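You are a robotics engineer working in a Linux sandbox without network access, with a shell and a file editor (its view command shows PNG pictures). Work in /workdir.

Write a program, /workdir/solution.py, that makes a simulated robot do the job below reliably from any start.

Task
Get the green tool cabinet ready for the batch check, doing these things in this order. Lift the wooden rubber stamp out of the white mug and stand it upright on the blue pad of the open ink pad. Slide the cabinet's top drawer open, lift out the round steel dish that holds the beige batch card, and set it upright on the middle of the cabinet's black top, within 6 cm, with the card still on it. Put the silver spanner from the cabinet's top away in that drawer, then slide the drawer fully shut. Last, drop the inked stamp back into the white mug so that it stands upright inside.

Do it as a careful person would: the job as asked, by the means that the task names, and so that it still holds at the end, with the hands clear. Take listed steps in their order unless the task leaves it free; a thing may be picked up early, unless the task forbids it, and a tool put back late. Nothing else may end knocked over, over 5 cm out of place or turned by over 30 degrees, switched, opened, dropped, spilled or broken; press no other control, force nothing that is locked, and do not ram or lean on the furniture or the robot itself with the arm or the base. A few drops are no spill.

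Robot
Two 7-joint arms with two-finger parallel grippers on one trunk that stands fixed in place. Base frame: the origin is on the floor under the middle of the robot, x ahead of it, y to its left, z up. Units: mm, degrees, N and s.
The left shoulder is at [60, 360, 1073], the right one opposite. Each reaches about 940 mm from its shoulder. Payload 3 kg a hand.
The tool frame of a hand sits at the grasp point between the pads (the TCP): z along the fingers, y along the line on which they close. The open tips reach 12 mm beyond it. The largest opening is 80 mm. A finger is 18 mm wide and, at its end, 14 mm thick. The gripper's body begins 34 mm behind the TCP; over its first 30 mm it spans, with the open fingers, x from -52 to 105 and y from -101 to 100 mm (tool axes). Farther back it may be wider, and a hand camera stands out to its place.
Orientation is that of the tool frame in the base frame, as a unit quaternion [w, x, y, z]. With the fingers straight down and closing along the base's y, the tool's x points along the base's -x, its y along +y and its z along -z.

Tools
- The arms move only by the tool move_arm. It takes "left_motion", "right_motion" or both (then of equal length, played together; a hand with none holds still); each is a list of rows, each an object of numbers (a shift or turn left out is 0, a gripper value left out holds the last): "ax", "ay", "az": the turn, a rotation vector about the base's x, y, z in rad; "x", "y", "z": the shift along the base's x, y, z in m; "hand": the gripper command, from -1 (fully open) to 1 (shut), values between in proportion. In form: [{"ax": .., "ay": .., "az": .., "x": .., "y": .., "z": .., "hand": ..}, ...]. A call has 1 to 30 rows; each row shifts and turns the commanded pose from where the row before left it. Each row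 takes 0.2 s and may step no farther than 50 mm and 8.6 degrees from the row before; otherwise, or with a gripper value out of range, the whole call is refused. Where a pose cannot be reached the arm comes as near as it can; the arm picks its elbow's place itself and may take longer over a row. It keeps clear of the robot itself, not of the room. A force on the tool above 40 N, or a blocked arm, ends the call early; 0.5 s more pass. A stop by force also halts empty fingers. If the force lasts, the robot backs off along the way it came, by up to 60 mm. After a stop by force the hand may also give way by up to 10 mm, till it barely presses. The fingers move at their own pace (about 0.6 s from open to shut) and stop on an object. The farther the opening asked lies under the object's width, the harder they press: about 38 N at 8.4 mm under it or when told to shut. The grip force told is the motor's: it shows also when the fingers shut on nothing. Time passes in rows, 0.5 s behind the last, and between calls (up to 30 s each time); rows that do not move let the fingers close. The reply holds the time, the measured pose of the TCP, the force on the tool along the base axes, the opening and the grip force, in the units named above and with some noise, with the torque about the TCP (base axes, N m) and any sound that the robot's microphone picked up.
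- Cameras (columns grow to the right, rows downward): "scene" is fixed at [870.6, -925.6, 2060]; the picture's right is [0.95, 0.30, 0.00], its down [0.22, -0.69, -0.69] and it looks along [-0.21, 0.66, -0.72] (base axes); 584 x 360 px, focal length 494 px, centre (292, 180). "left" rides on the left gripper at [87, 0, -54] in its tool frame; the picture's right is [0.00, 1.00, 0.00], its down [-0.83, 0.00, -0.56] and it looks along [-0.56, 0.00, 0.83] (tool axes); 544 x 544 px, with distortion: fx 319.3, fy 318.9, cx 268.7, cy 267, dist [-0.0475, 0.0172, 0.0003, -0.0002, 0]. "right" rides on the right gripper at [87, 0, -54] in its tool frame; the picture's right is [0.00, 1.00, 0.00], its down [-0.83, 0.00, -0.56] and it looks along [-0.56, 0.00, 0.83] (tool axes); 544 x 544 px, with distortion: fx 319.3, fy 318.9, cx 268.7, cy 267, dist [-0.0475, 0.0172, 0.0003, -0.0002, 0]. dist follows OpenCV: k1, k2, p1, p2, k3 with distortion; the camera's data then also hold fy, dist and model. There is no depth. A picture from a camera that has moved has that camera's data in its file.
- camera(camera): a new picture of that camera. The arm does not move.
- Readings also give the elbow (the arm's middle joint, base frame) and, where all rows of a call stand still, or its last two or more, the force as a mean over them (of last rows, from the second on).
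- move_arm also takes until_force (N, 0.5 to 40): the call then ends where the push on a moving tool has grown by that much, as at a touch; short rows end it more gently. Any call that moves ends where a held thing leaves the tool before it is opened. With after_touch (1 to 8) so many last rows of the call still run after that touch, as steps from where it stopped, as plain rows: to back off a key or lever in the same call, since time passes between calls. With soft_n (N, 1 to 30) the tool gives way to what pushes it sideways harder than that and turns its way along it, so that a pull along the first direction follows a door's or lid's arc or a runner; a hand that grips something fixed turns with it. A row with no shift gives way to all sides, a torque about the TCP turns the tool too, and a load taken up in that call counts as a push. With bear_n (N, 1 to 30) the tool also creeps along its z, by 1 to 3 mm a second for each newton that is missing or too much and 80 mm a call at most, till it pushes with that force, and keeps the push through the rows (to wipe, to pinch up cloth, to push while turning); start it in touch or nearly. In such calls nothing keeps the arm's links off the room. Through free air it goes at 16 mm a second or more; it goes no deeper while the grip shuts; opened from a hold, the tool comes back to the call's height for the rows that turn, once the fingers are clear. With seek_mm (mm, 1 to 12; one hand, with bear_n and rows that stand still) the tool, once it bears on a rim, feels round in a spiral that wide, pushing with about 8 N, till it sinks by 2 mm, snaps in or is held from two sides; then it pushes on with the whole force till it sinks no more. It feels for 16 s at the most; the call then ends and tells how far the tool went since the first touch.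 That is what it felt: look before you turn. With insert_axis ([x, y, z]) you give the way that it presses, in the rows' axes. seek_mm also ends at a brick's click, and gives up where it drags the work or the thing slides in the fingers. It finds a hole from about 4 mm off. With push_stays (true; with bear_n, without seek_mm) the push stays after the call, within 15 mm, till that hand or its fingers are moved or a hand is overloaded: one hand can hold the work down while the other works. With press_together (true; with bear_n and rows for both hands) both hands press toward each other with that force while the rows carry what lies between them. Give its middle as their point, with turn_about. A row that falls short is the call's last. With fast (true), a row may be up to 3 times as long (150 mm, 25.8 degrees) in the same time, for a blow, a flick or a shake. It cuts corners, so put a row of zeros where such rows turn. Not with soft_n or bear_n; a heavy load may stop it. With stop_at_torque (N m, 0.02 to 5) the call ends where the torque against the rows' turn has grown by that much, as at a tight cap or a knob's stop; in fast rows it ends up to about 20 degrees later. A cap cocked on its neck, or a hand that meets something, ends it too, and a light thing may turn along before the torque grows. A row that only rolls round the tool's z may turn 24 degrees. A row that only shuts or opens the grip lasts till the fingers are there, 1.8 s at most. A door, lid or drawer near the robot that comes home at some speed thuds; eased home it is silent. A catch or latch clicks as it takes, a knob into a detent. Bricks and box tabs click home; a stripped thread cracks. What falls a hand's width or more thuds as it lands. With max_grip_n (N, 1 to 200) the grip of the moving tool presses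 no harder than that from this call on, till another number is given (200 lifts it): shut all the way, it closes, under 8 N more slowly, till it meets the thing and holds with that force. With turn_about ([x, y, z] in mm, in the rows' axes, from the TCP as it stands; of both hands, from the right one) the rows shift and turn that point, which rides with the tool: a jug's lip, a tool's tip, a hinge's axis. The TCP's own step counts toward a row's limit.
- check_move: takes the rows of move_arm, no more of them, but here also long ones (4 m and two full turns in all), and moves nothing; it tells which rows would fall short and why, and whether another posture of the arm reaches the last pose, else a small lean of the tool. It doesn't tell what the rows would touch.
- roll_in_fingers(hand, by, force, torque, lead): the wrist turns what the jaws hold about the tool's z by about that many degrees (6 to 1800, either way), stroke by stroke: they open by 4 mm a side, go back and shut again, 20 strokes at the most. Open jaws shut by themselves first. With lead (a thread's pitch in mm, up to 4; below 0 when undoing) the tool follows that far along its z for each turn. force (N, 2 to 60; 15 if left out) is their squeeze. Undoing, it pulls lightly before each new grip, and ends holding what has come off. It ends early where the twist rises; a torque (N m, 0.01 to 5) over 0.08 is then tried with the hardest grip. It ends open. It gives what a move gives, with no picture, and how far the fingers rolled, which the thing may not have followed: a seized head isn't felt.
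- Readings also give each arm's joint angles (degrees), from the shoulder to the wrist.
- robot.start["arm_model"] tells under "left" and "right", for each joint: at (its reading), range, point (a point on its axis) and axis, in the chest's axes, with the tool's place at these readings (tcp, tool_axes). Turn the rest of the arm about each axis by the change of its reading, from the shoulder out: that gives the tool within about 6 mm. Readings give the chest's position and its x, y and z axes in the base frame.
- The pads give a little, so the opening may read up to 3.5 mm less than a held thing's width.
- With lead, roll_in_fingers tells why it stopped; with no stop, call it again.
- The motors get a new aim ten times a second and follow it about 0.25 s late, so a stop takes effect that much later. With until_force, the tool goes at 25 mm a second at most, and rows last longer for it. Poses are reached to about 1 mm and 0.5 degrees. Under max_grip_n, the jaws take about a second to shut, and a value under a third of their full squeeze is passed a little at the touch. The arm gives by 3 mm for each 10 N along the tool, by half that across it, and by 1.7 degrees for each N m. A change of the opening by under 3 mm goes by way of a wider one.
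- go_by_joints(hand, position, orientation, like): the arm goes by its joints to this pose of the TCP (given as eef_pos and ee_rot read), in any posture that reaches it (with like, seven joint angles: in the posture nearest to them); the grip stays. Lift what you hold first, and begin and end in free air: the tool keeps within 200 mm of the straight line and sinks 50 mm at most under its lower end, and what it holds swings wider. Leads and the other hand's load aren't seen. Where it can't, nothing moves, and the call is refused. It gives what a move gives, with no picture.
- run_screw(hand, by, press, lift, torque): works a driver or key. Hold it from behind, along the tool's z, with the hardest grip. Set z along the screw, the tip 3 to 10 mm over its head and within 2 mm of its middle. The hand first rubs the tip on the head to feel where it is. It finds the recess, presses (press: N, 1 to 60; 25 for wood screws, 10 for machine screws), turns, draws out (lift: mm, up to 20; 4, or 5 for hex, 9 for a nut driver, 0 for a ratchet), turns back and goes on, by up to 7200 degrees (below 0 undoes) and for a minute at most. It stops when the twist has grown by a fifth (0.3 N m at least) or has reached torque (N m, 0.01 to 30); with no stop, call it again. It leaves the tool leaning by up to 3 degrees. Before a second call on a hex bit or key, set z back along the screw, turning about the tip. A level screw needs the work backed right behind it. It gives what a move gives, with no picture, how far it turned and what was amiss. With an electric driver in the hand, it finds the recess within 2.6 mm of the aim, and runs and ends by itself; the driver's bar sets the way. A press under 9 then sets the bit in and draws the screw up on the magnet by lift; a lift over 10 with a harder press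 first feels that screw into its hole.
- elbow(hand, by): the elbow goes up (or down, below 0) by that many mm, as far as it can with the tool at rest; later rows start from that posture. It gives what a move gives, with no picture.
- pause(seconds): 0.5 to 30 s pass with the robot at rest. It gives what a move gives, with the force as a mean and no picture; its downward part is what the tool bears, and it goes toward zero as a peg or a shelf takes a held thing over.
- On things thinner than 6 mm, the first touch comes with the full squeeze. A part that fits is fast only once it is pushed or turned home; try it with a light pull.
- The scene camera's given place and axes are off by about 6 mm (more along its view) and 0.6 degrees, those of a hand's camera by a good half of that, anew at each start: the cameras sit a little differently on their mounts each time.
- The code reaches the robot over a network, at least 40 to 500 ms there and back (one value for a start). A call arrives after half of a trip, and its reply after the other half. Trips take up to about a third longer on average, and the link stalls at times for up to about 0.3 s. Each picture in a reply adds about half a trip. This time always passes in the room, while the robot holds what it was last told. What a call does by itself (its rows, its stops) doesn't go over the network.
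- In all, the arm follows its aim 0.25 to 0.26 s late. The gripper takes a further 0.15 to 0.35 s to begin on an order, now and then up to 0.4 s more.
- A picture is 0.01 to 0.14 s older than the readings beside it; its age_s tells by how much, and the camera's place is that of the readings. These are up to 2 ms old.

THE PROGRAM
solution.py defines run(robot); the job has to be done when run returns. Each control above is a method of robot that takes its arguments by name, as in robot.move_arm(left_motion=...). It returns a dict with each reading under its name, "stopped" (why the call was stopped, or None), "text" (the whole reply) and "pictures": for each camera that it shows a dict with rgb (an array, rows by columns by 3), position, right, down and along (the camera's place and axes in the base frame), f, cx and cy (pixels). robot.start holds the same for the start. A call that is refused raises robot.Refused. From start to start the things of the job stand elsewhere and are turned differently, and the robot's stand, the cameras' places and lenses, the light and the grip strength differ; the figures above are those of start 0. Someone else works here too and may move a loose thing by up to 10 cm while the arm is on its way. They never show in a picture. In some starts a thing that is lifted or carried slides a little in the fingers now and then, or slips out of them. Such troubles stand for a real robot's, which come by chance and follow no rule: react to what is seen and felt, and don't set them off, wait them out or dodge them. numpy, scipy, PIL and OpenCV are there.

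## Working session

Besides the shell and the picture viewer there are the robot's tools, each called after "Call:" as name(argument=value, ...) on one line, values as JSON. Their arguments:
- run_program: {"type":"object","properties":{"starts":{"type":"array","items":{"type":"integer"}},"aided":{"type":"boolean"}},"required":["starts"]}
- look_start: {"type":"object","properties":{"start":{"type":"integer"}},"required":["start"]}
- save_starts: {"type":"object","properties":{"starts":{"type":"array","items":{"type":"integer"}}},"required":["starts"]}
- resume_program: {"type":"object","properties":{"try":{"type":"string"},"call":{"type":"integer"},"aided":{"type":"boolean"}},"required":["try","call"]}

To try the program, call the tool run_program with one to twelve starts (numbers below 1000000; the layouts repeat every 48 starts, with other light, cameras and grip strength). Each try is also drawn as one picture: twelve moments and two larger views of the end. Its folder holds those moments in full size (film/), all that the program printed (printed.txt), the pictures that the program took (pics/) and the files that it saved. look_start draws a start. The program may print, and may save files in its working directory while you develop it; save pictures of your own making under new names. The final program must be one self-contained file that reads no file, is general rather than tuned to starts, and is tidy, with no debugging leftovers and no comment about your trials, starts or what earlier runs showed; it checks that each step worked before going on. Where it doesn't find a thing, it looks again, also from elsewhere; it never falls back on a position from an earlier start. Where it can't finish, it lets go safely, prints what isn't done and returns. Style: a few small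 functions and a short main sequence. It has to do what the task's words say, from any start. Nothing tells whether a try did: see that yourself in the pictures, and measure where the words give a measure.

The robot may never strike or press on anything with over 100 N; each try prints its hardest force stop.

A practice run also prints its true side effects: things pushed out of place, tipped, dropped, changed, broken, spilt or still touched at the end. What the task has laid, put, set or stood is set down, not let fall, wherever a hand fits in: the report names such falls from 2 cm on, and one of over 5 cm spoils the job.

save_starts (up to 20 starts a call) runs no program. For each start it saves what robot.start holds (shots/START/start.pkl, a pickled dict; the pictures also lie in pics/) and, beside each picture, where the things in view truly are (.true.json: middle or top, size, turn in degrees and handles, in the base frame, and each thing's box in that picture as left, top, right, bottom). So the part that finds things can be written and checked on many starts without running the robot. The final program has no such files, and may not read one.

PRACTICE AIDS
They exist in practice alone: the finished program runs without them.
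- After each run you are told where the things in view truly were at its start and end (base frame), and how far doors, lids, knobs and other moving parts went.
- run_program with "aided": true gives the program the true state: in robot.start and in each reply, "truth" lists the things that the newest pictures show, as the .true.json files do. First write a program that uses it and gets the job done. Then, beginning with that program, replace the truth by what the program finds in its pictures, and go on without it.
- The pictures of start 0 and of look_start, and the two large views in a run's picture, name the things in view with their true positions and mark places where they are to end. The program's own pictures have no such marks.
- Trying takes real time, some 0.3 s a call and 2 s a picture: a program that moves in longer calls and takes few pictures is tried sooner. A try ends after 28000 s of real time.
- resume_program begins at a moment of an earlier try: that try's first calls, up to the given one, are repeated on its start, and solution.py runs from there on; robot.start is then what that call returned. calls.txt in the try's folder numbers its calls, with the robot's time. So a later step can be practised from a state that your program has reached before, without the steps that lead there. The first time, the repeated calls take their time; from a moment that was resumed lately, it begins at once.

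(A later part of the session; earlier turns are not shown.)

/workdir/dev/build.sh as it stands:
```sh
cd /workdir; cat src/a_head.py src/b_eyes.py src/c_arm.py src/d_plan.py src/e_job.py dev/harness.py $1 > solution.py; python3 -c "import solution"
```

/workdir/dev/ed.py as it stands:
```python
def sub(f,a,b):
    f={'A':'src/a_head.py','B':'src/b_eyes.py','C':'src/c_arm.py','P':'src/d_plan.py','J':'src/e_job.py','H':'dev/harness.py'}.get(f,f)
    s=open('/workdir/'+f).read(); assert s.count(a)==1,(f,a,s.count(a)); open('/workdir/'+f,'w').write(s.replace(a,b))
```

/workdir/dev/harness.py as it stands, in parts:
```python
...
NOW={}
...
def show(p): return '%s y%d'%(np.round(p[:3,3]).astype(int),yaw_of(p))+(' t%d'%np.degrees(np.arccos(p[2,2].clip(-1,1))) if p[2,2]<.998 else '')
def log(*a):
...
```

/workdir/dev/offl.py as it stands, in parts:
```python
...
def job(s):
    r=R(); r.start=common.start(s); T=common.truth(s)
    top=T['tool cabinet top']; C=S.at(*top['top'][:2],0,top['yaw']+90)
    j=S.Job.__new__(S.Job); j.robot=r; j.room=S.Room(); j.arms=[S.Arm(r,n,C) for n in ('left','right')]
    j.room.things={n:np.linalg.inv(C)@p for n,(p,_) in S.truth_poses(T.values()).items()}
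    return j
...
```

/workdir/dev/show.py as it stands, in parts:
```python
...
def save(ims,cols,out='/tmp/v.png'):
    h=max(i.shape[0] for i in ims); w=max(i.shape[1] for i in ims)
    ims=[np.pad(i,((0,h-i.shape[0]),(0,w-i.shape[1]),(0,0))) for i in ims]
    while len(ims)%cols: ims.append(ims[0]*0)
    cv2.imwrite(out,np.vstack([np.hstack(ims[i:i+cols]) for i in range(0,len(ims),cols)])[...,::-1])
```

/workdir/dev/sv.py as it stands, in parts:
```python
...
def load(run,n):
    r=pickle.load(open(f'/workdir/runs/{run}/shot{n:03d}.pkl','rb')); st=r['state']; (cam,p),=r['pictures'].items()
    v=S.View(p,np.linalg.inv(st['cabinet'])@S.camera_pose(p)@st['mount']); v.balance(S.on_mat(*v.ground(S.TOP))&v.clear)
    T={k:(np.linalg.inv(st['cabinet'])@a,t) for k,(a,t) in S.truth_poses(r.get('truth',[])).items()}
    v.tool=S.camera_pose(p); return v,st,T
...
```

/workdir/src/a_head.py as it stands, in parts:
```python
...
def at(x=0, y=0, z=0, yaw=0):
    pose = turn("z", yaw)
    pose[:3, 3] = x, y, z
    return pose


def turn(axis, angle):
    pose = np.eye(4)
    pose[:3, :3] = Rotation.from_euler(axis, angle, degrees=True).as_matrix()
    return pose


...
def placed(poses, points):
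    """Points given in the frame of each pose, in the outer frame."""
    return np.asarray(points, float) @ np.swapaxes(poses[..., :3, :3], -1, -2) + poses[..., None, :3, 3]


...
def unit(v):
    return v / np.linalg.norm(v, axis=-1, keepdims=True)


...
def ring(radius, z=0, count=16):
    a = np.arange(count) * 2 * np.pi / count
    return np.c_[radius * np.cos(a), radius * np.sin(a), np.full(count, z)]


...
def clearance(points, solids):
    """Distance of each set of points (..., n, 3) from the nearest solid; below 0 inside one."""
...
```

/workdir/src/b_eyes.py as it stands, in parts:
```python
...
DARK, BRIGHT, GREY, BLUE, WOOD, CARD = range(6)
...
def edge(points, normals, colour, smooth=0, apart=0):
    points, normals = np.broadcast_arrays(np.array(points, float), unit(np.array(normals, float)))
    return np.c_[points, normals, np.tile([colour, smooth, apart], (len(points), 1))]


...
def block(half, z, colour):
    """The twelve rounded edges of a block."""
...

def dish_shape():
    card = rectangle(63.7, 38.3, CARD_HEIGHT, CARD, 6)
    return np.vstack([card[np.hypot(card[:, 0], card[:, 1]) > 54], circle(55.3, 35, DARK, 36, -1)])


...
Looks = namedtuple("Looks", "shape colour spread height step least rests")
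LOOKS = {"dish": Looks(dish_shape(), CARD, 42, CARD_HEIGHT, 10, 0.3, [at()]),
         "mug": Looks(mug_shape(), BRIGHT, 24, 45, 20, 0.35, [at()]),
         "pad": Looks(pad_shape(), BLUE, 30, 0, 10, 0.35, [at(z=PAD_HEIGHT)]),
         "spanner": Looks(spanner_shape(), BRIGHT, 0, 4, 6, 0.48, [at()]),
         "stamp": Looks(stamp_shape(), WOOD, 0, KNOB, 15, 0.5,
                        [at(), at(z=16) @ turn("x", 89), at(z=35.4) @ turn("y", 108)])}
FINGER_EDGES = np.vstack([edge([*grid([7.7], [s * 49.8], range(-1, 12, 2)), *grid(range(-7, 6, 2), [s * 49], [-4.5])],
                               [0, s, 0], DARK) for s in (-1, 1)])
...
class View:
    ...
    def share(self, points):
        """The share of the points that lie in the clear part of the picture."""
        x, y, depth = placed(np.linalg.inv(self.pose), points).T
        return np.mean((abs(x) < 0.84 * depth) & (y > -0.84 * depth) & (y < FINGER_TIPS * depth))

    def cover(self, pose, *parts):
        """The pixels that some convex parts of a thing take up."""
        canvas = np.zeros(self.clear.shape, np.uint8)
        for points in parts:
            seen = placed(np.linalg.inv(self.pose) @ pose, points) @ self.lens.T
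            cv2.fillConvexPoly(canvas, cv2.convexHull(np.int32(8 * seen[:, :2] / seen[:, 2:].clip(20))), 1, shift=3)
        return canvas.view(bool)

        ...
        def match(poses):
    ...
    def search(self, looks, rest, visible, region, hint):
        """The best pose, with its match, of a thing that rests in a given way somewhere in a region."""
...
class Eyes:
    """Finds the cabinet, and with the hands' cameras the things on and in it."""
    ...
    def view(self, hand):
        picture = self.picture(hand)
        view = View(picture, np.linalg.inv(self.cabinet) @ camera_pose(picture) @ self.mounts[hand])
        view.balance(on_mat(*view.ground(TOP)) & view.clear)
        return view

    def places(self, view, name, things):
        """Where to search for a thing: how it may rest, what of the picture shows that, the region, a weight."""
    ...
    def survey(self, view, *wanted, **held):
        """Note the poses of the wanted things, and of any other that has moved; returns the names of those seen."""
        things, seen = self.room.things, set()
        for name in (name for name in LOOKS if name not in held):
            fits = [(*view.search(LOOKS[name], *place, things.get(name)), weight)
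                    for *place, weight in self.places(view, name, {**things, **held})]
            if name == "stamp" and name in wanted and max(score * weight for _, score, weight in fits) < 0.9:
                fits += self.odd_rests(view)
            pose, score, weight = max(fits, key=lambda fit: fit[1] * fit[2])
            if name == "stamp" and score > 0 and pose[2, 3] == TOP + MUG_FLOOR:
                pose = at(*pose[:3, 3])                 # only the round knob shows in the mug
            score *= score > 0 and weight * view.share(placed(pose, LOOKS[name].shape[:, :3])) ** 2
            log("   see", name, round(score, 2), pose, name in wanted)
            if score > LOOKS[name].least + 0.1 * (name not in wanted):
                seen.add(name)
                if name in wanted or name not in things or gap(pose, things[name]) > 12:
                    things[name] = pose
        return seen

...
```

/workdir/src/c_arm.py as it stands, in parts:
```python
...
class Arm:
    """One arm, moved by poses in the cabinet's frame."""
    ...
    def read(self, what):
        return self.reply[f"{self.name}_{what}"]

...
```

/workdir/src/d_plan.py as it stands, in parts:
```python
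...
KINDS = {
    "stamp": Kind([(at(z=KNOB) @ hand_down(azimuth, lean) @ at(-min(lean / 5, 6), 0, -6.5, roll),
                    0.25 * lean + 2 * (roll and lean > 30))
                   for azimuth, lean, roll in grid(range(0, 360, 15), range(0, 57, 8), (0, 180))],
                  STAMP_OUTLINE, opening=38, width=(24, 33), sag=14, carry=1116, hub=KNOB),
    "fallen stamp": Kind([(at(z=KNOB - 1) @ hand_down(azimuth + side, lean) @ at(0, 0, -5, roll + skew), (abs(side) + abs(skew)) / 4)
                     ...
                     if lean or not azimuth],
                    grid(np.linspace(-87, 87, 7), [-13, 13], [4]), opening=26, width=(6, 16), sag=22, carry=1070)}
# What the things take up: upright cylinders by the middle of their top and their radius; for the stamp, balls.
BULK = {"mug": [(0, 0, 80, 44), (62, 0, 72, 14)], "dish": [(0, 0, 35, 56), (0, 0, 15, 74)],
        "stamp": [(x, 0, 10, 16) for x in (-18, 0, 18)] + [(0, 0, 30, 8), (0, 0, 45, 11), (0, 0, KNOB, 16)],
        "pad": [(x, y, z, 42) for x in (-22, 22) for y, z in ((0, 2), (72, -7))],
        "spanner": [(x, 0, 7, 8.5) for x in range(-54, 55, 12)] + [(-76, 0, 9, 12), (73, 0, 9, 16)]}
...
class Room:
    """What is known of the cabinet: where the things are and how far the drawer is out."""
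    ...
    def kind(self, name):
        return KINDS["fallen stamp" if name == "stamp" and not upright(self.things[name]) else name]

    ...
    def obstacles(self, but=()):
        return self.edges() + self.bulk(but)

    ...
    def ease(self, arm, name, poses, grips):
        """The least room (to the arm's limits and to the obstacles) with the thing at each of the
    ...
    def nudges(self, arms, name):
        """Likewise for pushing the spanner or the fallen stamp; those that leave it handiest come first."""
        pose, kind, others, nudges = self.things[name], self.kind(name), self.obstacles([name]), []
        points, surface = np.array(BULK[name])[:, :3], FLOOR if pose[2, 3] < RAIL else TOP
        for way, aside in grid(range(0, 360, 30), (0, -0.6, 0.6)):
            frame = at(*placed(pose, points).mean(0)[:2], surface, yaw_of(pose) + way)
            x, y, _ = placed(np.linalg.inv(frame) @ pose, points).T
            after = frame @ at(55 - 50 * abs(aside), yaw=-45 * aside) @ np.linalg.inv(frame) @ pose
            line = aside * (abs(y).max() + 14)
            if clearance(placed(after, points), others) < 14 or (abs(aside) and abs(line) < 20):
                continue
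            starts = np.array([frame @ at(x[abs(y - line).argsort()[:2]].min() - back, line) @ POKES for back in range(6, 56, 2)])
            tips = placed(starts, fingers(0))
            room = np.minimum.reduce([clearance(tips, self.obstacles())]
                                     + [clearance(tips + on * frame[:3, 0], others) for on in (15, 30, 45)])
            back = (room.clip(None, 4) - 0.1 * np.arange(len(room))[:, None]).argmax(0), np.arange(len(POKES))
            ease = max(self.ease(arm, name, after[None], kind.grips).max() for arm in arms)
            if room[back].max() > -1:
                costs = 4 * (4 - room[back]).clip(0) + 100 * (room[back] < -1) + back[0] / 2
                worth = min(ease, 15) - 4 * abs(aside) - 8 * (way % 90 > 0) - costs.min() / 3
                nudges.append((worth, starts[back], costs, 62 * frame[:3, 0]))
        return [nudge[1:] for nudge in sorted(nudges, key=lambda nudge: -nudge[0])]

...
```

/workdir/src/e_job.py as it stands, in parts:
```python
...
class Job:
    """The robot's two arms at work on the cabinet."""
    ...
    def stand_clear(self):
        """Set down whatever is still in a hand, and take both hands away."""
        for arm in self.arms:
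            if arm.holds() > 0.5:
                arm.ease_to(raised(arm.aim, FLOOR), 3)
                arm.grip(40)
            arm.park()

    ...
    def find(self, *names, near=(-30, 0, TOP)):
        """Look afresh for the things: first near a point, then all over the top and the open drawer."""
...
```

```bash
cd /workdir; grep -v "see " runs/027_start43/log.txt | tail -26 | cut -c1-250; grep "see stamp" runs/027_start43/log.txt | tail -4 | cut -c1-150
```

```text
plan stamp -inf None False
shove -4.55741190845572 right [ 69.   39.3 976.1] [ 0.7 -0.2 -0.7] [ 42.4 -45.2  -0. ]
#24 47.2 L go_b 0  [-328.   663.8 1350. ] F [0 0 0] w 79.8 q [-26  -9   1  87   0 102   0]
#25 51.3 R go_b 0  [  46.3   31.5 1220.1] F [ 0 -1  1] w 50.3 q [  33   49  -20   40  -15   58 -135]
#26 52.7 R move 1  [  46.4   31.4 1220. ] F [0 0 0] w 0.0 q [  33   49  -20   40  -15   58 -135]
#27 55.4 R move 9  [  69.1   39.7 1006.8] F [-1  1  0] w 0.0 q [  36   57  -24   57  -18   36 -123]
#28 58.0 R move 10 4 [ 68.8  38.2 974.9] F [0 0 0] w 0.0 q [  36   60  -24   58  -18   34 -121]
#29 59.8 R move 21 14 [ 82.1  25.2 975. ] F [1 1 0] w 13.9 q [  33   62  -23   53  -18   35 -123] stopped in row 6 (right hand): the force on the tool passed its limit at 40 N (the readings are from after the stop); the commanded pose is now the meas
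#30 61.9 R move 7  [  77.    31.  1104.7] F [ 0  1 -1] w 0.0 q [  32   56  -20   44  -16   48 -130]
#31 63.2 R move 3  [  51.7   22.2 1219.6] F [ 0 -1  0] w 0.0 q [  31   50  -18   38  -16   59 -135]
#32 67.6 R go_b 0  [-210.   -31.4 1369.5] F [0 0 0] w 0.0 q [ 37   3 -13  74  -4  88  19]
#33 camera right
plan stamp -inf None False
shove 18.821117401123047 right [ 54.1   1.2 976.1] [ 0.7 -0.1 -0.7] [ 48.7 -38.4  -0. ]
#34 75.8 R go_b 0  [  54.3    1.2 1220.2] F [0 0 0] w 0.0 q [  21   40   -1   53  -27   48 -140]
#35 76.6 R move 1  [  54.2    1.4 1220.2] F [0 0 0] w 0.0 q [  21   40   -1   53  -27   48 -140]
#36 79.2 R move 9  [  52.8    1.9 1005.2] F [0 0 0] w 0.0 q [  23   46   -7   74  -38   24 -121]
#37 81.9 R move 10 4 [ 55.7   0.5 977.3] F [0 1 0] w 0.0 q [  25   49  -10   73  -36   23 -121]
#38 86.8 R move 21 14 [103.8 -37.3 975.9] F [ 0  1 -1] w 0.0 q [  18   58   -5   58  -32   27 -131]
#39 88.9 R move 7  [  97.4  -33.1 1105. ] F [0 1 0] w 0.0 q [  16   49    0   54  -29   38 -138]
#40 90.2 R move 3  [  80.1  -33.1 1217.8] F [0 0 0] w 0.0 q [  17   46    2   44  -26   51 -145]
#41 94.8 R go_b 0  [-204.5  -44.8 1369.6] F [ 0 -1  0] w 0.0 q [30  3 -7 75 -4 87 18]
#42 camera right
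plan stamp -inf None False
#43 100.3 R go_b 0  [-322.3 -461.8 1350.6] F [0 1 1] w 0.0 q [-26  -9   0  87   0 102   0]
cpu 14.35843767
   see stamp! 1.20 [-120 -200  964] y0 err [-0.3 -2.3  0. ]
   see stamp! 0.80 [ 77  -8 995] y-136 t108 err [-5.9  0.2  2.1] WRONG true [ 83  -8 993] y-149 t106 tilt 108
   see stamp! 0.87 [ 85 -21 995] y-128 t108 err [ 1.6 -3.7  0.4] true [ 83 -17 995] y-122 t109 tilt 108
   see stamp! 0.91 [136 -34 995] y-87 t108 err [-0.6 -1.8  1.1] true [136 -32 994] y-84 t108 tilt 108
```

```bash
cd /workdir && sh dev/build.sh && cat > dev/cover.py <<'E'
# how often can a fallen stamp be taken? (offline)
import sys; sys.path.insert(0,'/workdir/dev')
from offl import *
rng=np.random.default_rng(1); res=[]
for s in range(48):
    j=job(s); room=j.room; T=room.things
    if len(T)<4: continue
    n=0
    while n<12:
        t=rng.uniform(); p=t*T['mug'][:2,3]+(1-t)*T['pad'][:2,3]+rng.normal(0,55,2); k=int(rng.random()<0.3)+1
        pose=S.at(*p,960,rng.uniform(0,360))@S.LOOKS['stamp'].rests[k]
        pts=S.placed(pose,np.array(S.BULK['stamp'])[:,:3])
        if S.clearance(pts,room.obstacles(['stamp']))<16 or (abs(pts[:,:2])>S.MAT).any(): continue
        n+=1; T['stamp']=pose
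        e=max(room.ease(a,'stamp',pose[None],S.KINDS['fallen stamp'].grips).max() for a in j.arms)
        knob=S.placed(pose,[[0,0,61]])[0]
        res.append((s,k,e,min(np.linalg.norm((knob-a.shoulder)[:2]) for a in j.arms),S.clearance(knob[None],room.obstacles(['stamp'])),*pose.ravel()))
res=np.array(res); np.save('/tmp/cover.npy',res)
for lo,hi in ((0,700),(700,760),(760,800),(800,840),(840,880),(880,920),(920,2000)):
    m=(res[:,3]>=lo)&(res[:,3]<hi)
    print(lo,hi,m.sum(),*['rest%d ok %.2f tight %.2f'%(k,(res[m&(res[:,1]==k),2]>0).mean(),(res[m&(res[:,1]==k),2]>-100).mean()) for k in (1,2) if (m&(res[:,1]==k)).any()])
print('all',(res[:,2]>-100).mean())
E
time python3 dev/cover.py
```

```text
0 700 121 rest1 ok 0.97 tight 0.99 rest2 ok 1.00 tight 1.00
700 760 116 rest1 ok 0.96 tight 0.99 rest2 ok 0.95 tight 0.95
760 800 106 rest1 ok 0.97 tight 1.00 rest2 ok 1.00 tight 1.00
800 840 78 rest1 ok 0.96 tight 1.00 rest2 ok 0.96 tight 0.96
840 880 76 rest1 ok 0.86 tight 0.88 rest2 ok 0.77 tight 0.85
880 920 56 rest1 ok 0.49 tight 0.57 rest2 ok 0.33 tight 0.78
920 2000 23 rest1 ok 0.07 tight 0.07 rest2 ok 0.00 tight 0.00
all 0.8975694444444444
real	0m10.117s
user	0m10.059s
sys	0m0.094s
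```

```bash
cd /workdir && grep -n "spanner\|thud" runs/023_start125/log.txt | tail -34 | cut -c1-190; cat dev/sv.py; cat dev/ds.py | head -40
```

```text
9:   see spanner! 0.90 [-170  -80  960] y69 err [ 2.4 -3.  -0. ]
29:   see spanner 1.00 [-169  -80  960] y69 err [ 2.7 -2.6 -0. ]
79:   see spanner 0.73 [-169  -81  960] y69 err [ 2.5 -3.8 -0. ]
94:   see spanner 0.84 [-169  -80  960] y69 err [ 2.8 -2.8 -0. ]
109:   see spanner 0.81 [-169  -81  960] y69 err [ 2.8 -3.3 -0. ]
131:plan spanner -41.2 left True
137:   see spanner! 0.51 [-169  -78  960] y69 err [ 2.9 -0.1 -0. ]
150:   see spanner! 0.88 [-168  -78  960] y69 err [ 3.  -2.2 -0. ]
151:plan spanner -41.2 left True
156:   see spanner! 0.51 [-169  -75  960] y69 err [ 2.7  0.8 -0. ]
168:   see spanner! 0.32 [-127  -41  960] y61 err [ 6.4 -2.7  4. ] WRONG true [-134  -38  956] y63 tilt 90
175:   see spanner! 0.27 [-116  -32  960] y63 err [17.8  5.8  4. ] WRONG true [-134  -38  956] y63 tilt 90
182:   see spanner! 0.35 [-141  -52  960] y66 err [ -6.8 -14.4   4. ] WRONG true [-134  -38  956] y63 tilt 90
188:   see spanner! 0.31 [-125  -31  960] y68 err [8.6 6.9 4. ] WRONG true [-134  -38  956] y63 tilt 90
196:   see spanner! 0.28 [-125  -35  960] y-119 err [8.4 3.  4. ] WRONG true [-134  -38  956] y63 tilt 90
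204:   see spanner! 0.33 [-136  -60  960] y61 err [ -1.8 -22.6   4. ] WRONG true [-134  -38  956] y63 tilt 90
211:   see spanner! 0.35 [-132  -47  960] y-119 err [ 1.4 -9.3  4. ] WRONG true [-134  -38  956] y63 tilt 90
219:   see spanner! 0.32 [-116  -38  960] y61 err [17.5  0.1  4. ] WRONG true [-134  -38  956] y63 tilt 90
226:   see spanner! 0.20 [-117  -22  960] y62 err [17.1 15.7  4. ] WRONG true [-134  -38  956] y63 tilt 90
230:   see spanner! 0.17 [-129  -66  960] y60 err [  5.2 -28.2   4. ] WRONG true [-134  -38  956] y63 tilt 90
234:   see spanner! 0.18 [-122  -39  960] y58 err [12.  -1.4  4. ] WRONG true [-134  -38  956] y63 tilt 90
240:   see spanner! 0.15 [-133  -62  960] y59 err [  0.4 -24.3   4. ] WRONG true [-134  -38  956] y63 tilt 90
243:   see spanner! 0.21 [-124  -62  960] y60 err [ 10.2 -23.9   4. ] WRONG true [-134  -38  956] y63 tilt 90
250:   see spanner! 0.36 [-126  -38  960] y61 err [ 7.7 -0.2  4. ] WRONG true [-134  -38  956] y63 tilt 90
255:   see spanner! 0.33 [-129  -39  960] y61 err [ 5.1 -0.9  4. ] WRONG true [-134  -38  956] y63 tilt 90
import sys,pickle,cv2,numpy as np
sys.path.insert(0,'/workdir'); import solution as S
S.log=lambda *a:None
def load(run,n):
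    r=pickle.load(open(f'/workdir/runs/{run}/shot{n:03d}.pkl','rb')); st=r['state']; (cam,p),=r['pictures'].items()
    v=S.View(p,np.linalg.inv(st['cabinet'])@S.camera_pose(p)@st['mount']); v.balance(S.on_mat(*v.ground(S.TOP))&v.clear)
    T={k:(np.linalg.inv(st['cabinet'])@a,t) for k,(a,t) in S.truth_poses(r.get('truth',[])).items()}
    v.tool=S.camera_pose(p); return v,st,T
def tile(v,poses,centre,half=90,size=300):
    im=np.uint8(v.rgb.clip(0,255))[...,::-1].copy()
    for pose,c in zip(poses,[(0,255,0),(0,0,255),(255,255,0)]):
        if pose is not None: cv2.drawContours(im,cv2.findContours(np.uint8(v.cover(pose,*S.STAMP_PARTS)),cv2.RETR_LIST,cv2.CHAIN_APPROX_NONE)[0],-1,c,1)
    q=v.lens@S.placed(np.linalg.inv(v.pose),[centre])[0]; h=int(half*320/q[2])
    return cv2.resize(cv2.getRectSubPix(im,(2*h,2*h),(float(q[0]/q[2]),float(q[1]/q[2]))),(size,size),interpolation=cv2.INTER_CUBIC)
def sheet(tiles,out,cols=4):
    while len(tiles)%cols: tiles.append(np.zeros_like(tiles[0]))
    cv2.imwrite(out,np.vstack([np.hstack(tiles[i:i+cols]) for i in range(0,len(tiles),cols)]))
if __name__=='__main__':
    tiles=[]
    for a in sys.argv[1:]:
        run,ids=a.split(':')
        for n in ids.split(','):
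            v,st,T=load(run,int(n)); tiles.append(tile(v,[],S.placed(T['stamp'][0],[[0,0,35]])[0],80))
    sheet(tiles,'/tmp/m.png')
# cached dataset of calibrated views in the true cabinet frame
from data import *
import os
exec(open('/workdir/src/b_eyes.py').read()); exec(open('/workdir/src/c_arm.py').read())
np.set_printoptions(precision=2,suppress=True,linewidth=200)
class Lazy:
    def __len__(s): return len(os.listdir('/workdir/dev/ds'))
    def __getitem__(s,i):
        if i>=len(s): raise IndexError
        return pickle.load(open('/workdir/dev/ds/%d.pkl'%i,'rb'))
def load(): return Lazy()
def add(pat):
    M={}; n=len(Lazy())
    for sh in run_shots(pat):
        if sh['cam']=='scene': continue
        k=(sh['run'],sh['cam']); st=sh.pop('start')
        if k not in M: M[k]=camera_mount(st,sh['cam'])
        sh['pose']=np.linalg.inv(sh['cab'])@camera_pose(sh['pic'])@M[k]
        sh['tool']=np.linalg.inv(sh['cab'])@camera_pose(sh['pic'])@np.linalg.inv(camera_pose(st['pictures'][sh['cam']]))@tool_pose(st,sh['cam'])
        pickle.dump(sh,open('/workdir/dev/ds/%d.pkl'%n,'wb')); n+=1
cv2.setNumThreads(0)
def view_of(sh):
    v=View(sh['pic'],sh['pose']); v.balance(on_mat(*v.ground(TOP))&v.clear); return v
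SHAPES={k:v.shape for k,v in LOOKS.items()}
```

```bash
cd /workdir && python3 - <<'E'
import re,glob,collections
c=collections.Counter(); n=0
for f in sorted(glob.glob('runs/0[12]*_start*/log.txt')):
    if int(f[5:8]) in (27,28,29): continue
    L=open(f).read().split('\n'); n+=1; name=None
    for i,l in enumerate(L):
        m=re.match(r'plan (?:relay )?(stamp|dish|spanner)',l)
        if m: name=m[1]
        if 'left the tool' in l:
            nxt=[x for x in L[i:i+30] if 'see %s!'%name in x][:1]
            c[name]+=1
            if name!='stamp': print(f[5:-8],name,l[l.find('['):l.find(']')+1],nxt and nxt[0][7:110])
print(n,c)
E
```

```text
019_start21 spanner [-403.5   -0.2  938.3] spanner! 0.85 [-400   -3  852] y0 err [ 0.9 -4.9  0. ]
020_start17 spanner [-308.8   -3.2 1083.2] spanner! 0.79 [-361 -108  852] y11 err [ 0.7 -4.9 -0. ]
020_start31 spanner [-331.7   14.6 1080.9] spanner! 0.57 [-307   69  852] y-37 err [-4.9 -3.2  0. ] WRONG true [-302   72  852] y-35 tilt 1
022_start77 spanner [ -89.   179.6 1049. ] spanner! 0.94 [-88 181 960] y1 err [ 1.8 -0.  -0. ]
022_start77 spanner [ -89.8  180.3 1035.5] spanner! 0.95 [-90 182 960] y0 err [ 0.6 -0.2 -0. ]
022_start77 spanner [ -89.4  179.4 1009.9] spanner! 0.95 [-89 182 960] y1 err [ 1.4  0.8 -0.3]
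022_start77 spanner [ -89.9  180.3 1059.5] spanner! 0.95 [-93 179 960] y11 err [ 1.   0.3 -0. ]
022_start78 spanner [-325.6    0.7  873.1] spanner! 0.56 [-335    5  852] y149 err [-9.1  3.5 -0. ] WRONG true [-326    2  852] y-29 tilt 1
022_start78 spanner [-327.5   -1.1 1004.3] spanner! 0.67 [-327   -1  852] y-29 err [ 0.8 -1.5 -0. ]
023_start125 spanner [-151.9  -31.1 1055.9] spanner! 0.88 [-168  -78  960] y69 err [ 3.  -2.2 -0. ]
023_start125 spanner [-152.2  -29.4 1086.6] spanner! 0.32 [-127  -41  960] y61 err [ 6.4 -2.7  4. ] WRONG true [-134  -38  956] y63 tilt 90
023_start55 dish [-286.8    9.1 1103.3] dish! 0.67 [-276    8  852] y6 err [ 4.2 -2.5 -0. ]
023_start77 spanner [-154.6  -37.3 1084.4] spanner! 0.72 [-104  -53  960] y48 err [-0.2  1.9 -0. ] true [-103  -55  960] y46 tilt 179
023_start77 spanner [ -40.5  180.2 1085.9] spanner! 0.87 [-47 249 960] y36 err [ 0.5  1.5 -0. ]
82 Counter({'spanner': 13, 'stamp': 9, 'dish': 1})
```

```bash
cd /workdir && cat > dev/edge.py <<'E'
import sys,glob,time; sys.path.insert(0,'/workdir/dev')
from sv import *
import re
def rod(hy,hz,L=81,step=9):
    n=S.ring(1,count=12)[:,[2,0,1]]; n=np.round(S.placed(S.turn('x',15),n),6)
    return np.vstack([S.edge([x,0,13]+hy*n+[0,0,hz-hy]*np.sign(n),n,S.BRIGHT,1) for x in range(-L,L+1,step)]) if False else \
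           np.vstack([S.edge(np.array([x,0,13])+hy*n+np.array([0,0,hz-hy])*np.sign(n),n,S.BRIGHT,1) for x in range(-L,L+1,step)])
SH={'block':S.block(np.array([85,2.6,8]),13,S.BRIGHT),'rod':rod(2.5,7.5)}
def test(run,n):
    v,st,T=load(run,n); e=S.Eyes.__new__(S.Eyes); e.room=S.Room(); e.room.things=dict(st['things']); e.room.drawer=st['drawer']
    out=[]
    for k,shape in SH.items():
        L=S.Looks(shape,S.BRIGHT,0,13,6,.48,[S.at()]); t=time.time()
        p,s=max((v.search(L,*pl,None) for *pl,w in e.places(v,'spanner',st['things'])),key=lambda f:f[1])
        out.append('%s %.2f %s %.1fs'%(k,s,S.show(p) if s else '',time.time()-t))
    sp=T.get('spanner'); print(run,n,'true',sp and (S.show(sp[0]),sp[1]),'|',' | '.join(out))
for a in sys.argv[1:]:
    run,lo,hi=a.split(':')
    for f in sorted(glob.glob(f'runs/{run}/shot*.pkl')):
        n=int(f[-7:-4])
        if int(lo)<=n<=int(hi): test(run,n)
E
grep -n "camera" runs/023_start125/log.txt | tail -17 | head -3; python3 dev/edge.py 023_start125:105:400
```

```text
147:#103 camera left
155:#107 camera left
165:#116 camera leftTraceback (most recent call last):
  File "/workdir/dev/edge.py", line 8, in <module>
    SH={'block':S.block(np.array([85,2.6,8]),13,S.BRIGHT),'rod':rod(2.5,7.5)}
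                ~~~~~~~^^^^^^^^^^^^^^^^^^^^^^^^^^^^^^^^^^
  File "/workdir/solution.py", line 163, in block
    edges.append(edge(np.roll(points + 2 * normal, axis, 1) + [0, 0, z], np.roll(normal, axis), colour, 1))
                              ~~~~~~~^~~~~~~~~~~~
ValueError: operands could not be broadcast together with shapes (0,) (3,) 
```

```bash
cd /workdir && sed -i "s/^SH=.*/SH={'rod':rod(2.5,7.5),'thin':rod(2,6.5)}/" dev/edge.py && python3 dev/edge.py 023_start125:105:400
```

```text
023_start125 107 true ('[-171  -75  960] y70', 1) | rod 0.49 [-165  -79  960] y68 0.2s | thin 0.46 [-165  -79  960] y68 0.1s
023_start125 116 true ('[-134  -38  956] y63', 90) | rod 0.38 [-128  -45  960] y61 0.1s | thin 0.43 [-131  -46  960] y60 0.1s
023_start125 119 true ('[-134  -38  956] y63', 90) | rod 0.35 [-130  -44  960] y60 0.1s | thin 0.41 [-131  -45  960] y-119 0.1s
023_start125 123 true ('[-134  -38  956] y63', 90) | rod 0.76 [-132  -41  960] y62 0.1s | thin 0.70 [-131  -39  960] y62 0.1s
023_start125 125 true ('[-134  -38  956] y63', 90) | rod 0.74 [-132  -41  960] y-117 0.1s | thin 0.83 [-132  -41  960] y62 0.1s
023_start125 128 true ('[-134  -38  956] y63', 90) | rod 0.45 [-129  -41  960] y61 0.1s | thin 0.53 [-132  -43  960] y60 0.1s
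023_start125 131 true ('[-134  -38  956] y63', 90) | rod 0.85 [-131  -40  960] y-117 0.1s | thin 0.84 [-132  -40  960] y-117 0.1s
023_start125 133 true ('[-134  -38  956] y63', 90) | rod 0.46 [-130  -47  960] y-118 0.1s | thin 0.50 [-131  -47  960] y-118 0.1s
023_start125 136 true ('[-134  -38  956] y63', 90) | rod 0.31 [-134  -55  960] y60 0.1s | thin 0.36 [-135  -54  960] y-119 0.1s
023_start125 139 true ('[-134  -38  956] y63', 90) | rod 0.70 [-110    4  960] y-117 0.1s | thin 0.71 [-110    4  960] y-117 0.1s
023_start125 141 true ('[-134  -38  956] y63', 90) | rod 0.21 [-128  -46  960] y61 0.1s | thin 0.26 [-135  -55  960] y62 0.1s
023_start125 144 true ('[-134  -38  956] y63', 90) | rod 0.26 [-134  -53  960] y-119 0.1s | thin 0.31 [-139  -60  960] y61 0.1s
023_start125 148 true ('[-134  -38  956] y63', 90) | rod 0.39 [-142  -63  960] y-117 0.1s | thin 0.41 [-142  -63  960] y62 0.1s
023_start125 150 true ('[-134  -38  956] y63', 90) | rod 0.32 [-145  -84  960] y61 0.2s | thin 0.37 [-132  -56  960] y62 0.2s
023_start125 154 true ('[-134  -38  956] y63', 90) | rod 0.43 [-126  -42  960] y60 0.1s | thin 0.48 [-128  -43  960] y61 0.1s
023_start125 157 true ('[-134  -38  956] y63', 90) | rod 0.38 [-131  -45  960] y60 0.1s | thin 0.43 [-133  -45  960] y60 0.1s
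```

```bash
cd /workdir && python3 - <<'E'
import sys; sys.path.insert(0,'dev')
from ed import sub
sub('B','''def dish_shape():''','''def edgewise_shape():
    """The spanner standing on its edge."""
    normals = ring(1, count=24)[1::2, [2, 0, 1]]
    section = 2 * normals + [0, 0, 4.5] * np.sign(normals)
    return np.vstack([edge(section + [x, 0, 13], normals, BRIGHT, 1) for x in range(-81, 82, 9)])


def dish_shape():''')
sub('B','''FINGER_EDGES = ''','''EDGEWISE = LOOKS["spanner"]._replace(shape=edgewise_shape(), height=13)
FINGER_EDGES = ''')
sub('B','''            fits = [(*view.search(LOOKS[name], *place, things.get(name)), weight)
                    for *place, weight in self.places(view, name, {**things, **held})]
''','''            guises = [(LOOKS[name], 1)] + [(EDGEWISE, 0.7)] * (name == "spanner" and name in wanted)
            fits = [(*view.search(looks, *place, things.get(name)), weight * trust)
                    for *place, weight in self.places(view, name, {**things, **held}) for looks, trust in guises]
''')
sub('P','opening=26, width=(6, 16)','opening=26, width=(2, 16)')
sub('P','''            ease = max(self.ease(arm, name, after[None], kind.grips).max() for arm in arms)
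            if room[back].max() > -1:
''','''            ease = max(self.ease(arm, name, after[None], kind.grips).max() for arm in arms)
            nearer = min(unit(pose[:3, 3] - arm.shoulder) @ frame[:3, 0] for arm in arms) < -0.5
            if room[back].max() > -1 and (ease > -100 or nearer):
''')
E
sed -n 156,166p runs/023_start125/log.txt | cut -c1-200; sed -n 112,118p runs/023_start125/calls.txt; grep -c . runs/023_start125/calls.txt; grep -h "^plan spanner" runs/02[2-6]_start*/log.txt | awk '$3<-99' | sort | uniq -c
```

```text
   see spanner! 0.51 [-169  -75  960] y69 err [ 2.7  0.8 -0. ]
#108 263.9 L move 7  [-152.1  -29.9  998.6] F [-1  0  0] w 26.0 q [-32  -9  22 140  21  47  91]
#109 266.8 L move 9 4 [-151.2  -30.1  974.5] F [1 0 0] w 26.0 q [-32  -6  23 142  21  43  90]
#110 268.2 L move 1  [-151.1  -30.   974.6] F [1 1 0] w 17.1 q [-32  -6  23 142  21  43  90]
#111 271.2 L move 8  [-152.2  -29.4 1086.6] F [0 0 0] w 0.3 q [-34 -16  23 133  21  61  92] stopped in row 8 (left hand): the held thing left the tool; the commanded pose is now the measured one
#112 272.7 L move 1  [-152.1  -29.3 1086.4] F [0 0 0] w 24.0 q [-34 -16  23 133  20  61  92]
#113 273.9 L move 1  [-152.7  -29.2 1098.3] F [-1  0 -1] w 24.0 q [-34 -17  22 132  20  63  92]
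#114 275.5 L move 3  [-153.9  -30.1 1220.1] F [0 0 0] w 24.0 q [-34 -19  20 117  18  80  96]
#115 278.4 L go_b 0  [-398.7  -77.7 1369.7] F [0 1 1] w 24.0 q [ 27 -29   2 104  -7 103  72]
#116 camera left
   see dish 0.61 [  2   0 960] y123 err [ 1.8 -2.4 -0. ]
112 272.7 s move_arm
113 273.9 s move_arm
114 275.5 s move_arm
115 278.4 s go_by_joints
116 278.9 s camera
117 283.4 s go_by_joints
118 287.3 s go_by_joints
158
      1 plan spanner -inf None True
```

```bash
cd /workdir && cat > dev/mkresume.py <<'E'
# mkresume.py run shot 'python body'  -> dev/resume.py (state of that shot inlined)
import sys,pickle,glob,numpy as np
run,n,body=sys.argv[1],int(sys.argv[2]),sys.argv[3]
mounts={}
for f in sorted(glob.glob(f'runs/{run}/shot*.pkl'))[1:]:
    r=pickle.load(open(f,'rb')); mounts[list(r['pictures'])[0]]=r['state']['mount'].tolist()
for h in ('left','right'): mounts.setdefault(h,np.eye(4).tolist())
st=pickle.load(open(f'runs/{run}/shot{n:03d}.pkl','rb'))['state']
open('dev/resume.py','w').write(f'''

def _run(robot):
    job=Job.__new__(Job); NOW['job']=job; job.robot=robot; job.room=room=Room(); e=job.eyes=Eyes.__new__(Eyes); e.robot=robot; e.room=room
    e.mounts={{k:np.array(v) for k,v in {mounts}.items()}}; e.cabinet=np.array({st['cabinet'].tolist()})
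    room.drawer={float(st['drawer'])}; room.things={{k:np.array(v) for k,v in { {k:v.tolist() for k,v in st['things'].items()} }.items()}}
    job.arms=[Arm(robot,n,e.cabinet) for n in ('left','right')]
    try: {body}
    except Failed as why: print('FAILED',why)
    job.stand_clear()
''')
E
python3 dev/mkresume.py 023_start125 116 'job.find("spanner",near=(-150,-30,TOP)); stow_spanner(job); shut_drawer(job); return_stamp(job)' && sh dev/build.sh dev/resume.py; grep -l "^shove.* 97[0-9]\.[0-9]*\] \[" runs/02[2-6]_start*/log.txt
```

```text
runs/025_start60/log.txt
runs/025_start66/log.txt
runs/026_start73/log.txt
runs/026_start85/log.txt
```

Call:
resume_program(try="023_start125", call=113, aided=true)

```text
start 125: the program ran to its end; ended at 502 s after 97 calls; force stops 0; side effects: none; picture: runs/032_start125/film.png
truly, at the start (base frame, mm): rubber stamp middle [686.0, 375.0, 1003.0], turned 45.0 degrees; ink pad top [623.0, 750.0, 974.0], turned 74.0 degrees; top tool cabinet drawer middle [544.0, 473.0, 872.0], slid to 0.0 (shut 0.0, open 375.0); tool cabinet top top [614.0, 543.0, 960.0], turned -45.0 degrees; spanner middle [550.0, 365.0, 964.0], turned 115.0 degrees; enamel mug middle [696.0, 385.0, 1000.0], turned 45.0 degrees
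truly, at the end (base frame, mm): rubber stamp middle [686.0, 372.0, 1003.0], turned 44.0 degrees; ink pad top [624.0, 750.0, 974.0], turned 74.0 degrees; top tool cabinet drawer middle [544.0, 473.0, 872.0], slid to -0.0 (shut 0.0, open 375.0); steel parts dish middle [616.0, 543.0, 977.0], turned -11.0 degrees; tool cabinet top top [614.0, 543.0, 960.0], turned -45.0 degrees; enamel mug middle [699.0, 382.0, 1000.0], turned 47.0 degrees; batch card middle [616.0, 543.0, 974.0], turned -11.0 degrees; ink pad middle [589.0, 760.0, 968.0], turned 74.0 degrees
truly, parts that move: top tool cabinet drawer slides from 0 (shut) to 375 (open) mm: 0 at the start, 0 to 178.7 on the way, -0 at the end; second tool cabinet drawer slides from 0 (shut) to 375 (open) mm: 0 at the start, 0 to 0 on the way, 0 at the end; third tool cabinet drawer slides from 0 (shut) to 375 (open) mm: 0 at the start, 0 to 0 on the way, 0 at the end; fourth tool cabinet drawer slides from 0 (shut) to 375 (open) mm: 0 at the start, 0 to 0 on the way, 0 at the end
```

```bash
cd /workdir && grep -v "see \(dish\|mug\|pad\|stamp\)" runs/032_start125/log.txt | cut -c1-175 | head -75
```

```text
#1 275.1 R go_b 0  [-866.  -695.6 1349.7] F [ 1 -1  0] w 0.0 q [-25  -9   0  87   0 102   0]
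#2 276.7 L move 3  [-154.2  -30.1 1222.1] F [0 1 0] w 24.0 q [-34 -19  20 116  18  80  96]
#3 279.5 L go_b 0  [-379.8  -29.6 1369.8] F [0 1 0] w 24.0 q [ 23 -35   1 108  -8 104  67]
#4 camera left
   see spanner! 0.36 [-131  -46  960] y60 err [ 2.8 -8.4  4. ] WRONG true [-134  -38  956] y63 tilt 90
#5 284.0 L go_b 0  [ -71.   101.6 1350.2] F [0 0 0] w 24.0 q [-25  -9   0  87   0 102   0]
#6 288.1 R go_b 0  [-467.   -59.2 1370.3] F [-1  1  0] w 0.0 q [ 75   3 -11  75  -3  88  14]
#7 camera right
   see spanner! 0.31 [-131  -45  960] y59 err [ 2.6 -6.7  4. ] WRONG true [-134  -38  956] y63 tilt 90
#8 294.3 R go_b 0  [-866.5 -695.5 1349.8] F [-1  0  0] w 0.0 q [-22  -9  -3  87   0 102   0]
#9 298.3 L go_b 0  [-281.5 -219.1 1369.9] F [ 0  0 -1] w 24.0 q [ 39  10 -21  60  -4 114 116]
#10 camera left
   see spanner! 0.56 [-132  -41  960] y62 err [ 2.3 -2.7  4. ] WRONG true [-134  -38  956] y63 tilt 90
plan spanner -47.0 left True
plan relay spanner -35.2 left
#11 302.6 L move 1  [-282.5 -218.6 1369.9] F [-1  0  1] w 25.9 q [ 39  10 -21  60  -4 114 116]
#12 308.4 L go_b 0  [-131.3  -41.1 1219.8] F [0 0 0] w 25.9 q [ -6 -12  -1 110   0  82 -79]
#13 310.0 L move 3  [-131.7  -40.4 1097.2] F [0 0 0] w 25.9 q [ -5 -10  -2 126   0  64 -79]
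#14 camera left
   see spanner! 0.67 [-133  -33  960] y62 err [0.9 4.5 4. ] WRONG true [-134  -38  956] y63 tilt 90
#15 313.7 L move 6  [-130.9  -32.9  997.4] F [0 0 0] w 25.9 q [ -5  -4  -2 135   0  49 -80]
#16 316.6 L move 9 4 [-135.5  -33.8  972.3] F [0 2 2] w 26.2 q [ -5  -2  -2 137   0  45 -79]
#17 318.8 L move 1  [-135.9  -33.6  972.3] F [-2  1  2] w 21.4 q [ -5  -2  -2 137   0  45 -79]
#18 320.4 L move 3 4 [-133.9  -33.8  972.2] F [0 0 0] w 21.5 q [ -5  -2  -2 137   0  45 -79] stopped in row 2 (left hand): touch
#19 321.9 L move 1  [-134.   -33.9  972.3] F [0 0 1] w 3.8 q [ -5  -2  -2 137   0  45 -79]
#20 324.6 L move 8  [-133.1  -33.5 1083.8] F [ 0 -1 -2] w 3.7 q [ -5 -10  -2 128   0  62 -80]
#21 camera left
#22 328.8 L move 10  [ -88.5  179.8 1082.4] F [1 0 0] w 3.7 q [ -11  -20  -21  137   -8   62 -132]
#23 camera left
#24 331.3 L move 2  [ -88.5  179.8 1082.1] F [ 0  0 -1] w 3.7 q [ -11  -20  -21  137   -8   62 -132]
#25 337.6 L move 26 3 [-90.4 180.  972.5] F [2 0 1] w 3.7 q [ -10  -11  -24  146   -6   44 -134] stopped in row 24 (left hand): touch
early -0.49134131927333513
#26 339.2 L move 1  [-90.4 180.  972.5] F [ 0 -1  0] w 23.9 q [ -10  -11  -24  146   -6   44 -134]
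#27 341.4 L move 6  [ -91.2  179.3 1100.1] F [1 0 0] w 23.9 q [ -10  -22  -22  135   -9   65 -132]
#28 342.7 L move 1  [ -91.   180.3 1097.7] F [0 1 0] w 23.9 q [ -10  -21  -22  136   -8   65 -132]
#29 camera left
   see spanner! 0.67 [-92 180 960] y29 err [1.7 2.5 4. ] WRONG true [-94 178 956] y30 tilt 90
plan spanner -41.5 left True
#30 346.4 L move 1  [ -90.   180.  1097.7] F [ 1 -1  0] w 25.8 q [ -10  -21  -22  135   -8   65 -132]
#31 348.1 L move 3  [ -90.2  180.7 1219.5] F [0 0 0] w 25.8 q [  -9  -23  -20  119   -8   83 -132]
#32 349.8 L go_b 0  [-154.   144.6 1220.4] F [-1  0  0] w 25.8 q [ -22  -36    0  133  -10   76 -125]
#33 351.6 L move 3  [-154.   145.1 1100.7] F [1 0 0] w 25.8 q [ -21  -34   -2  149  -12   58 -122]
#34 camera left
   see spanner! 0.55 [-88 183 960] y29 err [6.1 5.2 4. ] WRONG true [-94 178 956] y30 tilt 90
#35 355.2 L move 7  [-129.5  160.8  998. ] F [0 0 0] w 25.8 q [ -24  -22   -4  156  -16   39 -121]
#36 358.0 L move 9 4 [-129.6  158.   974.9] F [-1  0  0] w 25.8 q [ -24  -19   -4  157  -18   35 -120]
#37 359.6 L move 1  [-129.7  158.   974.9] F [-1 -1  0] w 3.9 q [ -24  -19   -4  157  -18   34 -120]
#38 362.2 L move 8  [-129.1  156.9 1086.9] F [0 0 0] w 3.9 q [ -23  -30   -3  148  -13   54 -124] heard: thud
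#39 363.8 L move 1  [-129.2  157.  1086.5] F [ 0 -1  0] w 23.7 q [ -23  -30   -3  148  -13   54 -124]
#40 365.0 L move 1  [-129.3  157.2 1101.4] F [0 1 0] w 23.7 q [ -23  -31   -3  147  -13   56 -125]
#41 366.6 L move 3  [-131.3  159.1 1218.3] F [ 0  1 -1] w 23.7 q [ -22  -33   -3  132  -11   74 -128]
#42 371.4 L go_b 0  [-322.   180.6 1370.2] F [0 0 0] w 23.7 q [-18 -54   0 119  -4 108  25]
#43 camera left
   see spanner! 0.77 [-82 153 960] y70 err [ 1.6 -3.3 -0. ] true [-83 156 960] y70 tilt 179
plan spanner -40.1 left True
#44 376.5 L move 1  [-322.   180.6 1370.1] F [ 0 -1  0] w 26.1 q [-18 -54   0 119  -4 108  25]
#45 380.2 L go_b 0  [-105.4   85.6 1220.1] F [0 0 0] w 26.1 q [-15 -18  -1 116 -12  84 -80]
#46 381.8 L move 3  [-105.6   85.6 1100.1] F [-1  0  1] w 26.1 q [-15 -16  -2 132 -13  67 -76]
#47 camera left
   see spanner! 0.70 [-84 156 960] y70 err [-0.8  0.5 -0. ] true [-83 156 960] y70 tilt 179
#48 385.6 L move 7  [-100.   111.9  999. ] F [-1  0  0] w 26.1 q [-17 -11  -5 142 -16  51 -75]
#49 388.4 L move 9 4 [-100.4  110.1  974. ] F [-1  1  1] w 26.0 q [-17  -8  -5 143 -18  47 -74]
#50 390.0 L move 1  [-100.5  110.2  974.1] F [0 0 1] w 11.6 q [-17  -8  -5 144 -18  47 -74]
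#51 392.7 L move 8  [-101.   110.5 1084.1] F [ 1  0 -1] w 11.6 q [-16 -17  -4 135 -15  64 -78]
#52 camera left
#53 397.1 L move 12  [-330.7 -121.  1083.7] F [ 0  0 -1] w 11.6 q [  2 -17  20 133  -5  70 -53]
#54 camera left
#55 399.8 L move 4  [-328.2 -121.8 1015.5] F [-1  0  0] w 11.6 q [  1 -12  20 139  -7  60 -51]
#56 406.3 L move 25 3 [-329.  -122.3  905.9] F [0 0 0] w 11.6 q [  0   0  20 145 -14  43 -43]
early -0.3659438960062402
#57 407.9 L move 1  [-329.  -122.3  906. ] F [0 0 0] w 23.6 q [  0   0  21 145 -14  43 -43]
#58 410.5 L move 8  [-327.  -121.2 1102.3] F [0 0 0] w 23.6 q [  0 -18  20 132  -4  72 -55]
#59 411.7 L move 1  [-339.6 -142.6 1101.7] F [0 1 0] w 23.6 q [  1 -16  22 129  -4  73 -52]
#60 camera left
   see spanner! 0.75 [-305  -80  852] y59 err [-1.8  1.8 -0. ] true [-303  -82  852] y59 tilt 179
```

```bash
cd /workdir && cat > dev/edge2.py <<'E'
import sys,glob,time; sys.path.insert(0,'/workdir/dev')
from sv import *
cv2.setNumThreads(0)
n=0; worst=[]
for f in sorted(glob.glob('runs/02[56]_start*/shot*.pkl'))+sorted(glob.glob('runs/022_start*/shot*.pkl')):
    run,k=f.split('/')[1],int(f[-7:-4])
    if k==0: continue
    try: v,st,T=load(run,k)
    except Exception as x: continue
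    if not st['things']: continue
    e=S.Eyes.__new__(S.Eyes); e.room=S.Room(); e.room.things=dict(st['things']); e.room.drawer=st['drawer']
    sp=T.get('spanner')
    if sp and sp[0][2,3]>975: continue
    R=[]
    for L in (S.LOOKS['spanner'],S.EDGEWISE):
        p,s=max((v.search(L,*pl,st['things'].get('spanner')) for *pl,w in e.places(v,'spanner',st['things'])),key=lambda f:f[1])
        R.append((s*(s>0 and v.share(S.placed(p,S.LOOKS['spanner'].shape[:,:3]))**2),s,p))
    n+=1; worst.append(R[1][0])
    if R[1][1]*.7>R[0][1] and R[1][0]*.7>.42: print(run,k,'flat %.2f'%R[0][0],'edge %.2f'%(R[1][0]*.7),S.show(R[1][2]),'true',sp and (S.show(sp[0]),sp[1]),flush=True)
print(n,np.percentile(worst,[50,90,99,100]))
E
time python3 dev/edge2.py
```

```text
916 [0.1 0.4 0.8 0.9]
real	3m21.482s
user	3m19.743s
sys	0m1.414s
```

```bash
cd /workdir && sh dev/build.sh dev/drops.py
```

```text
(no output)
```

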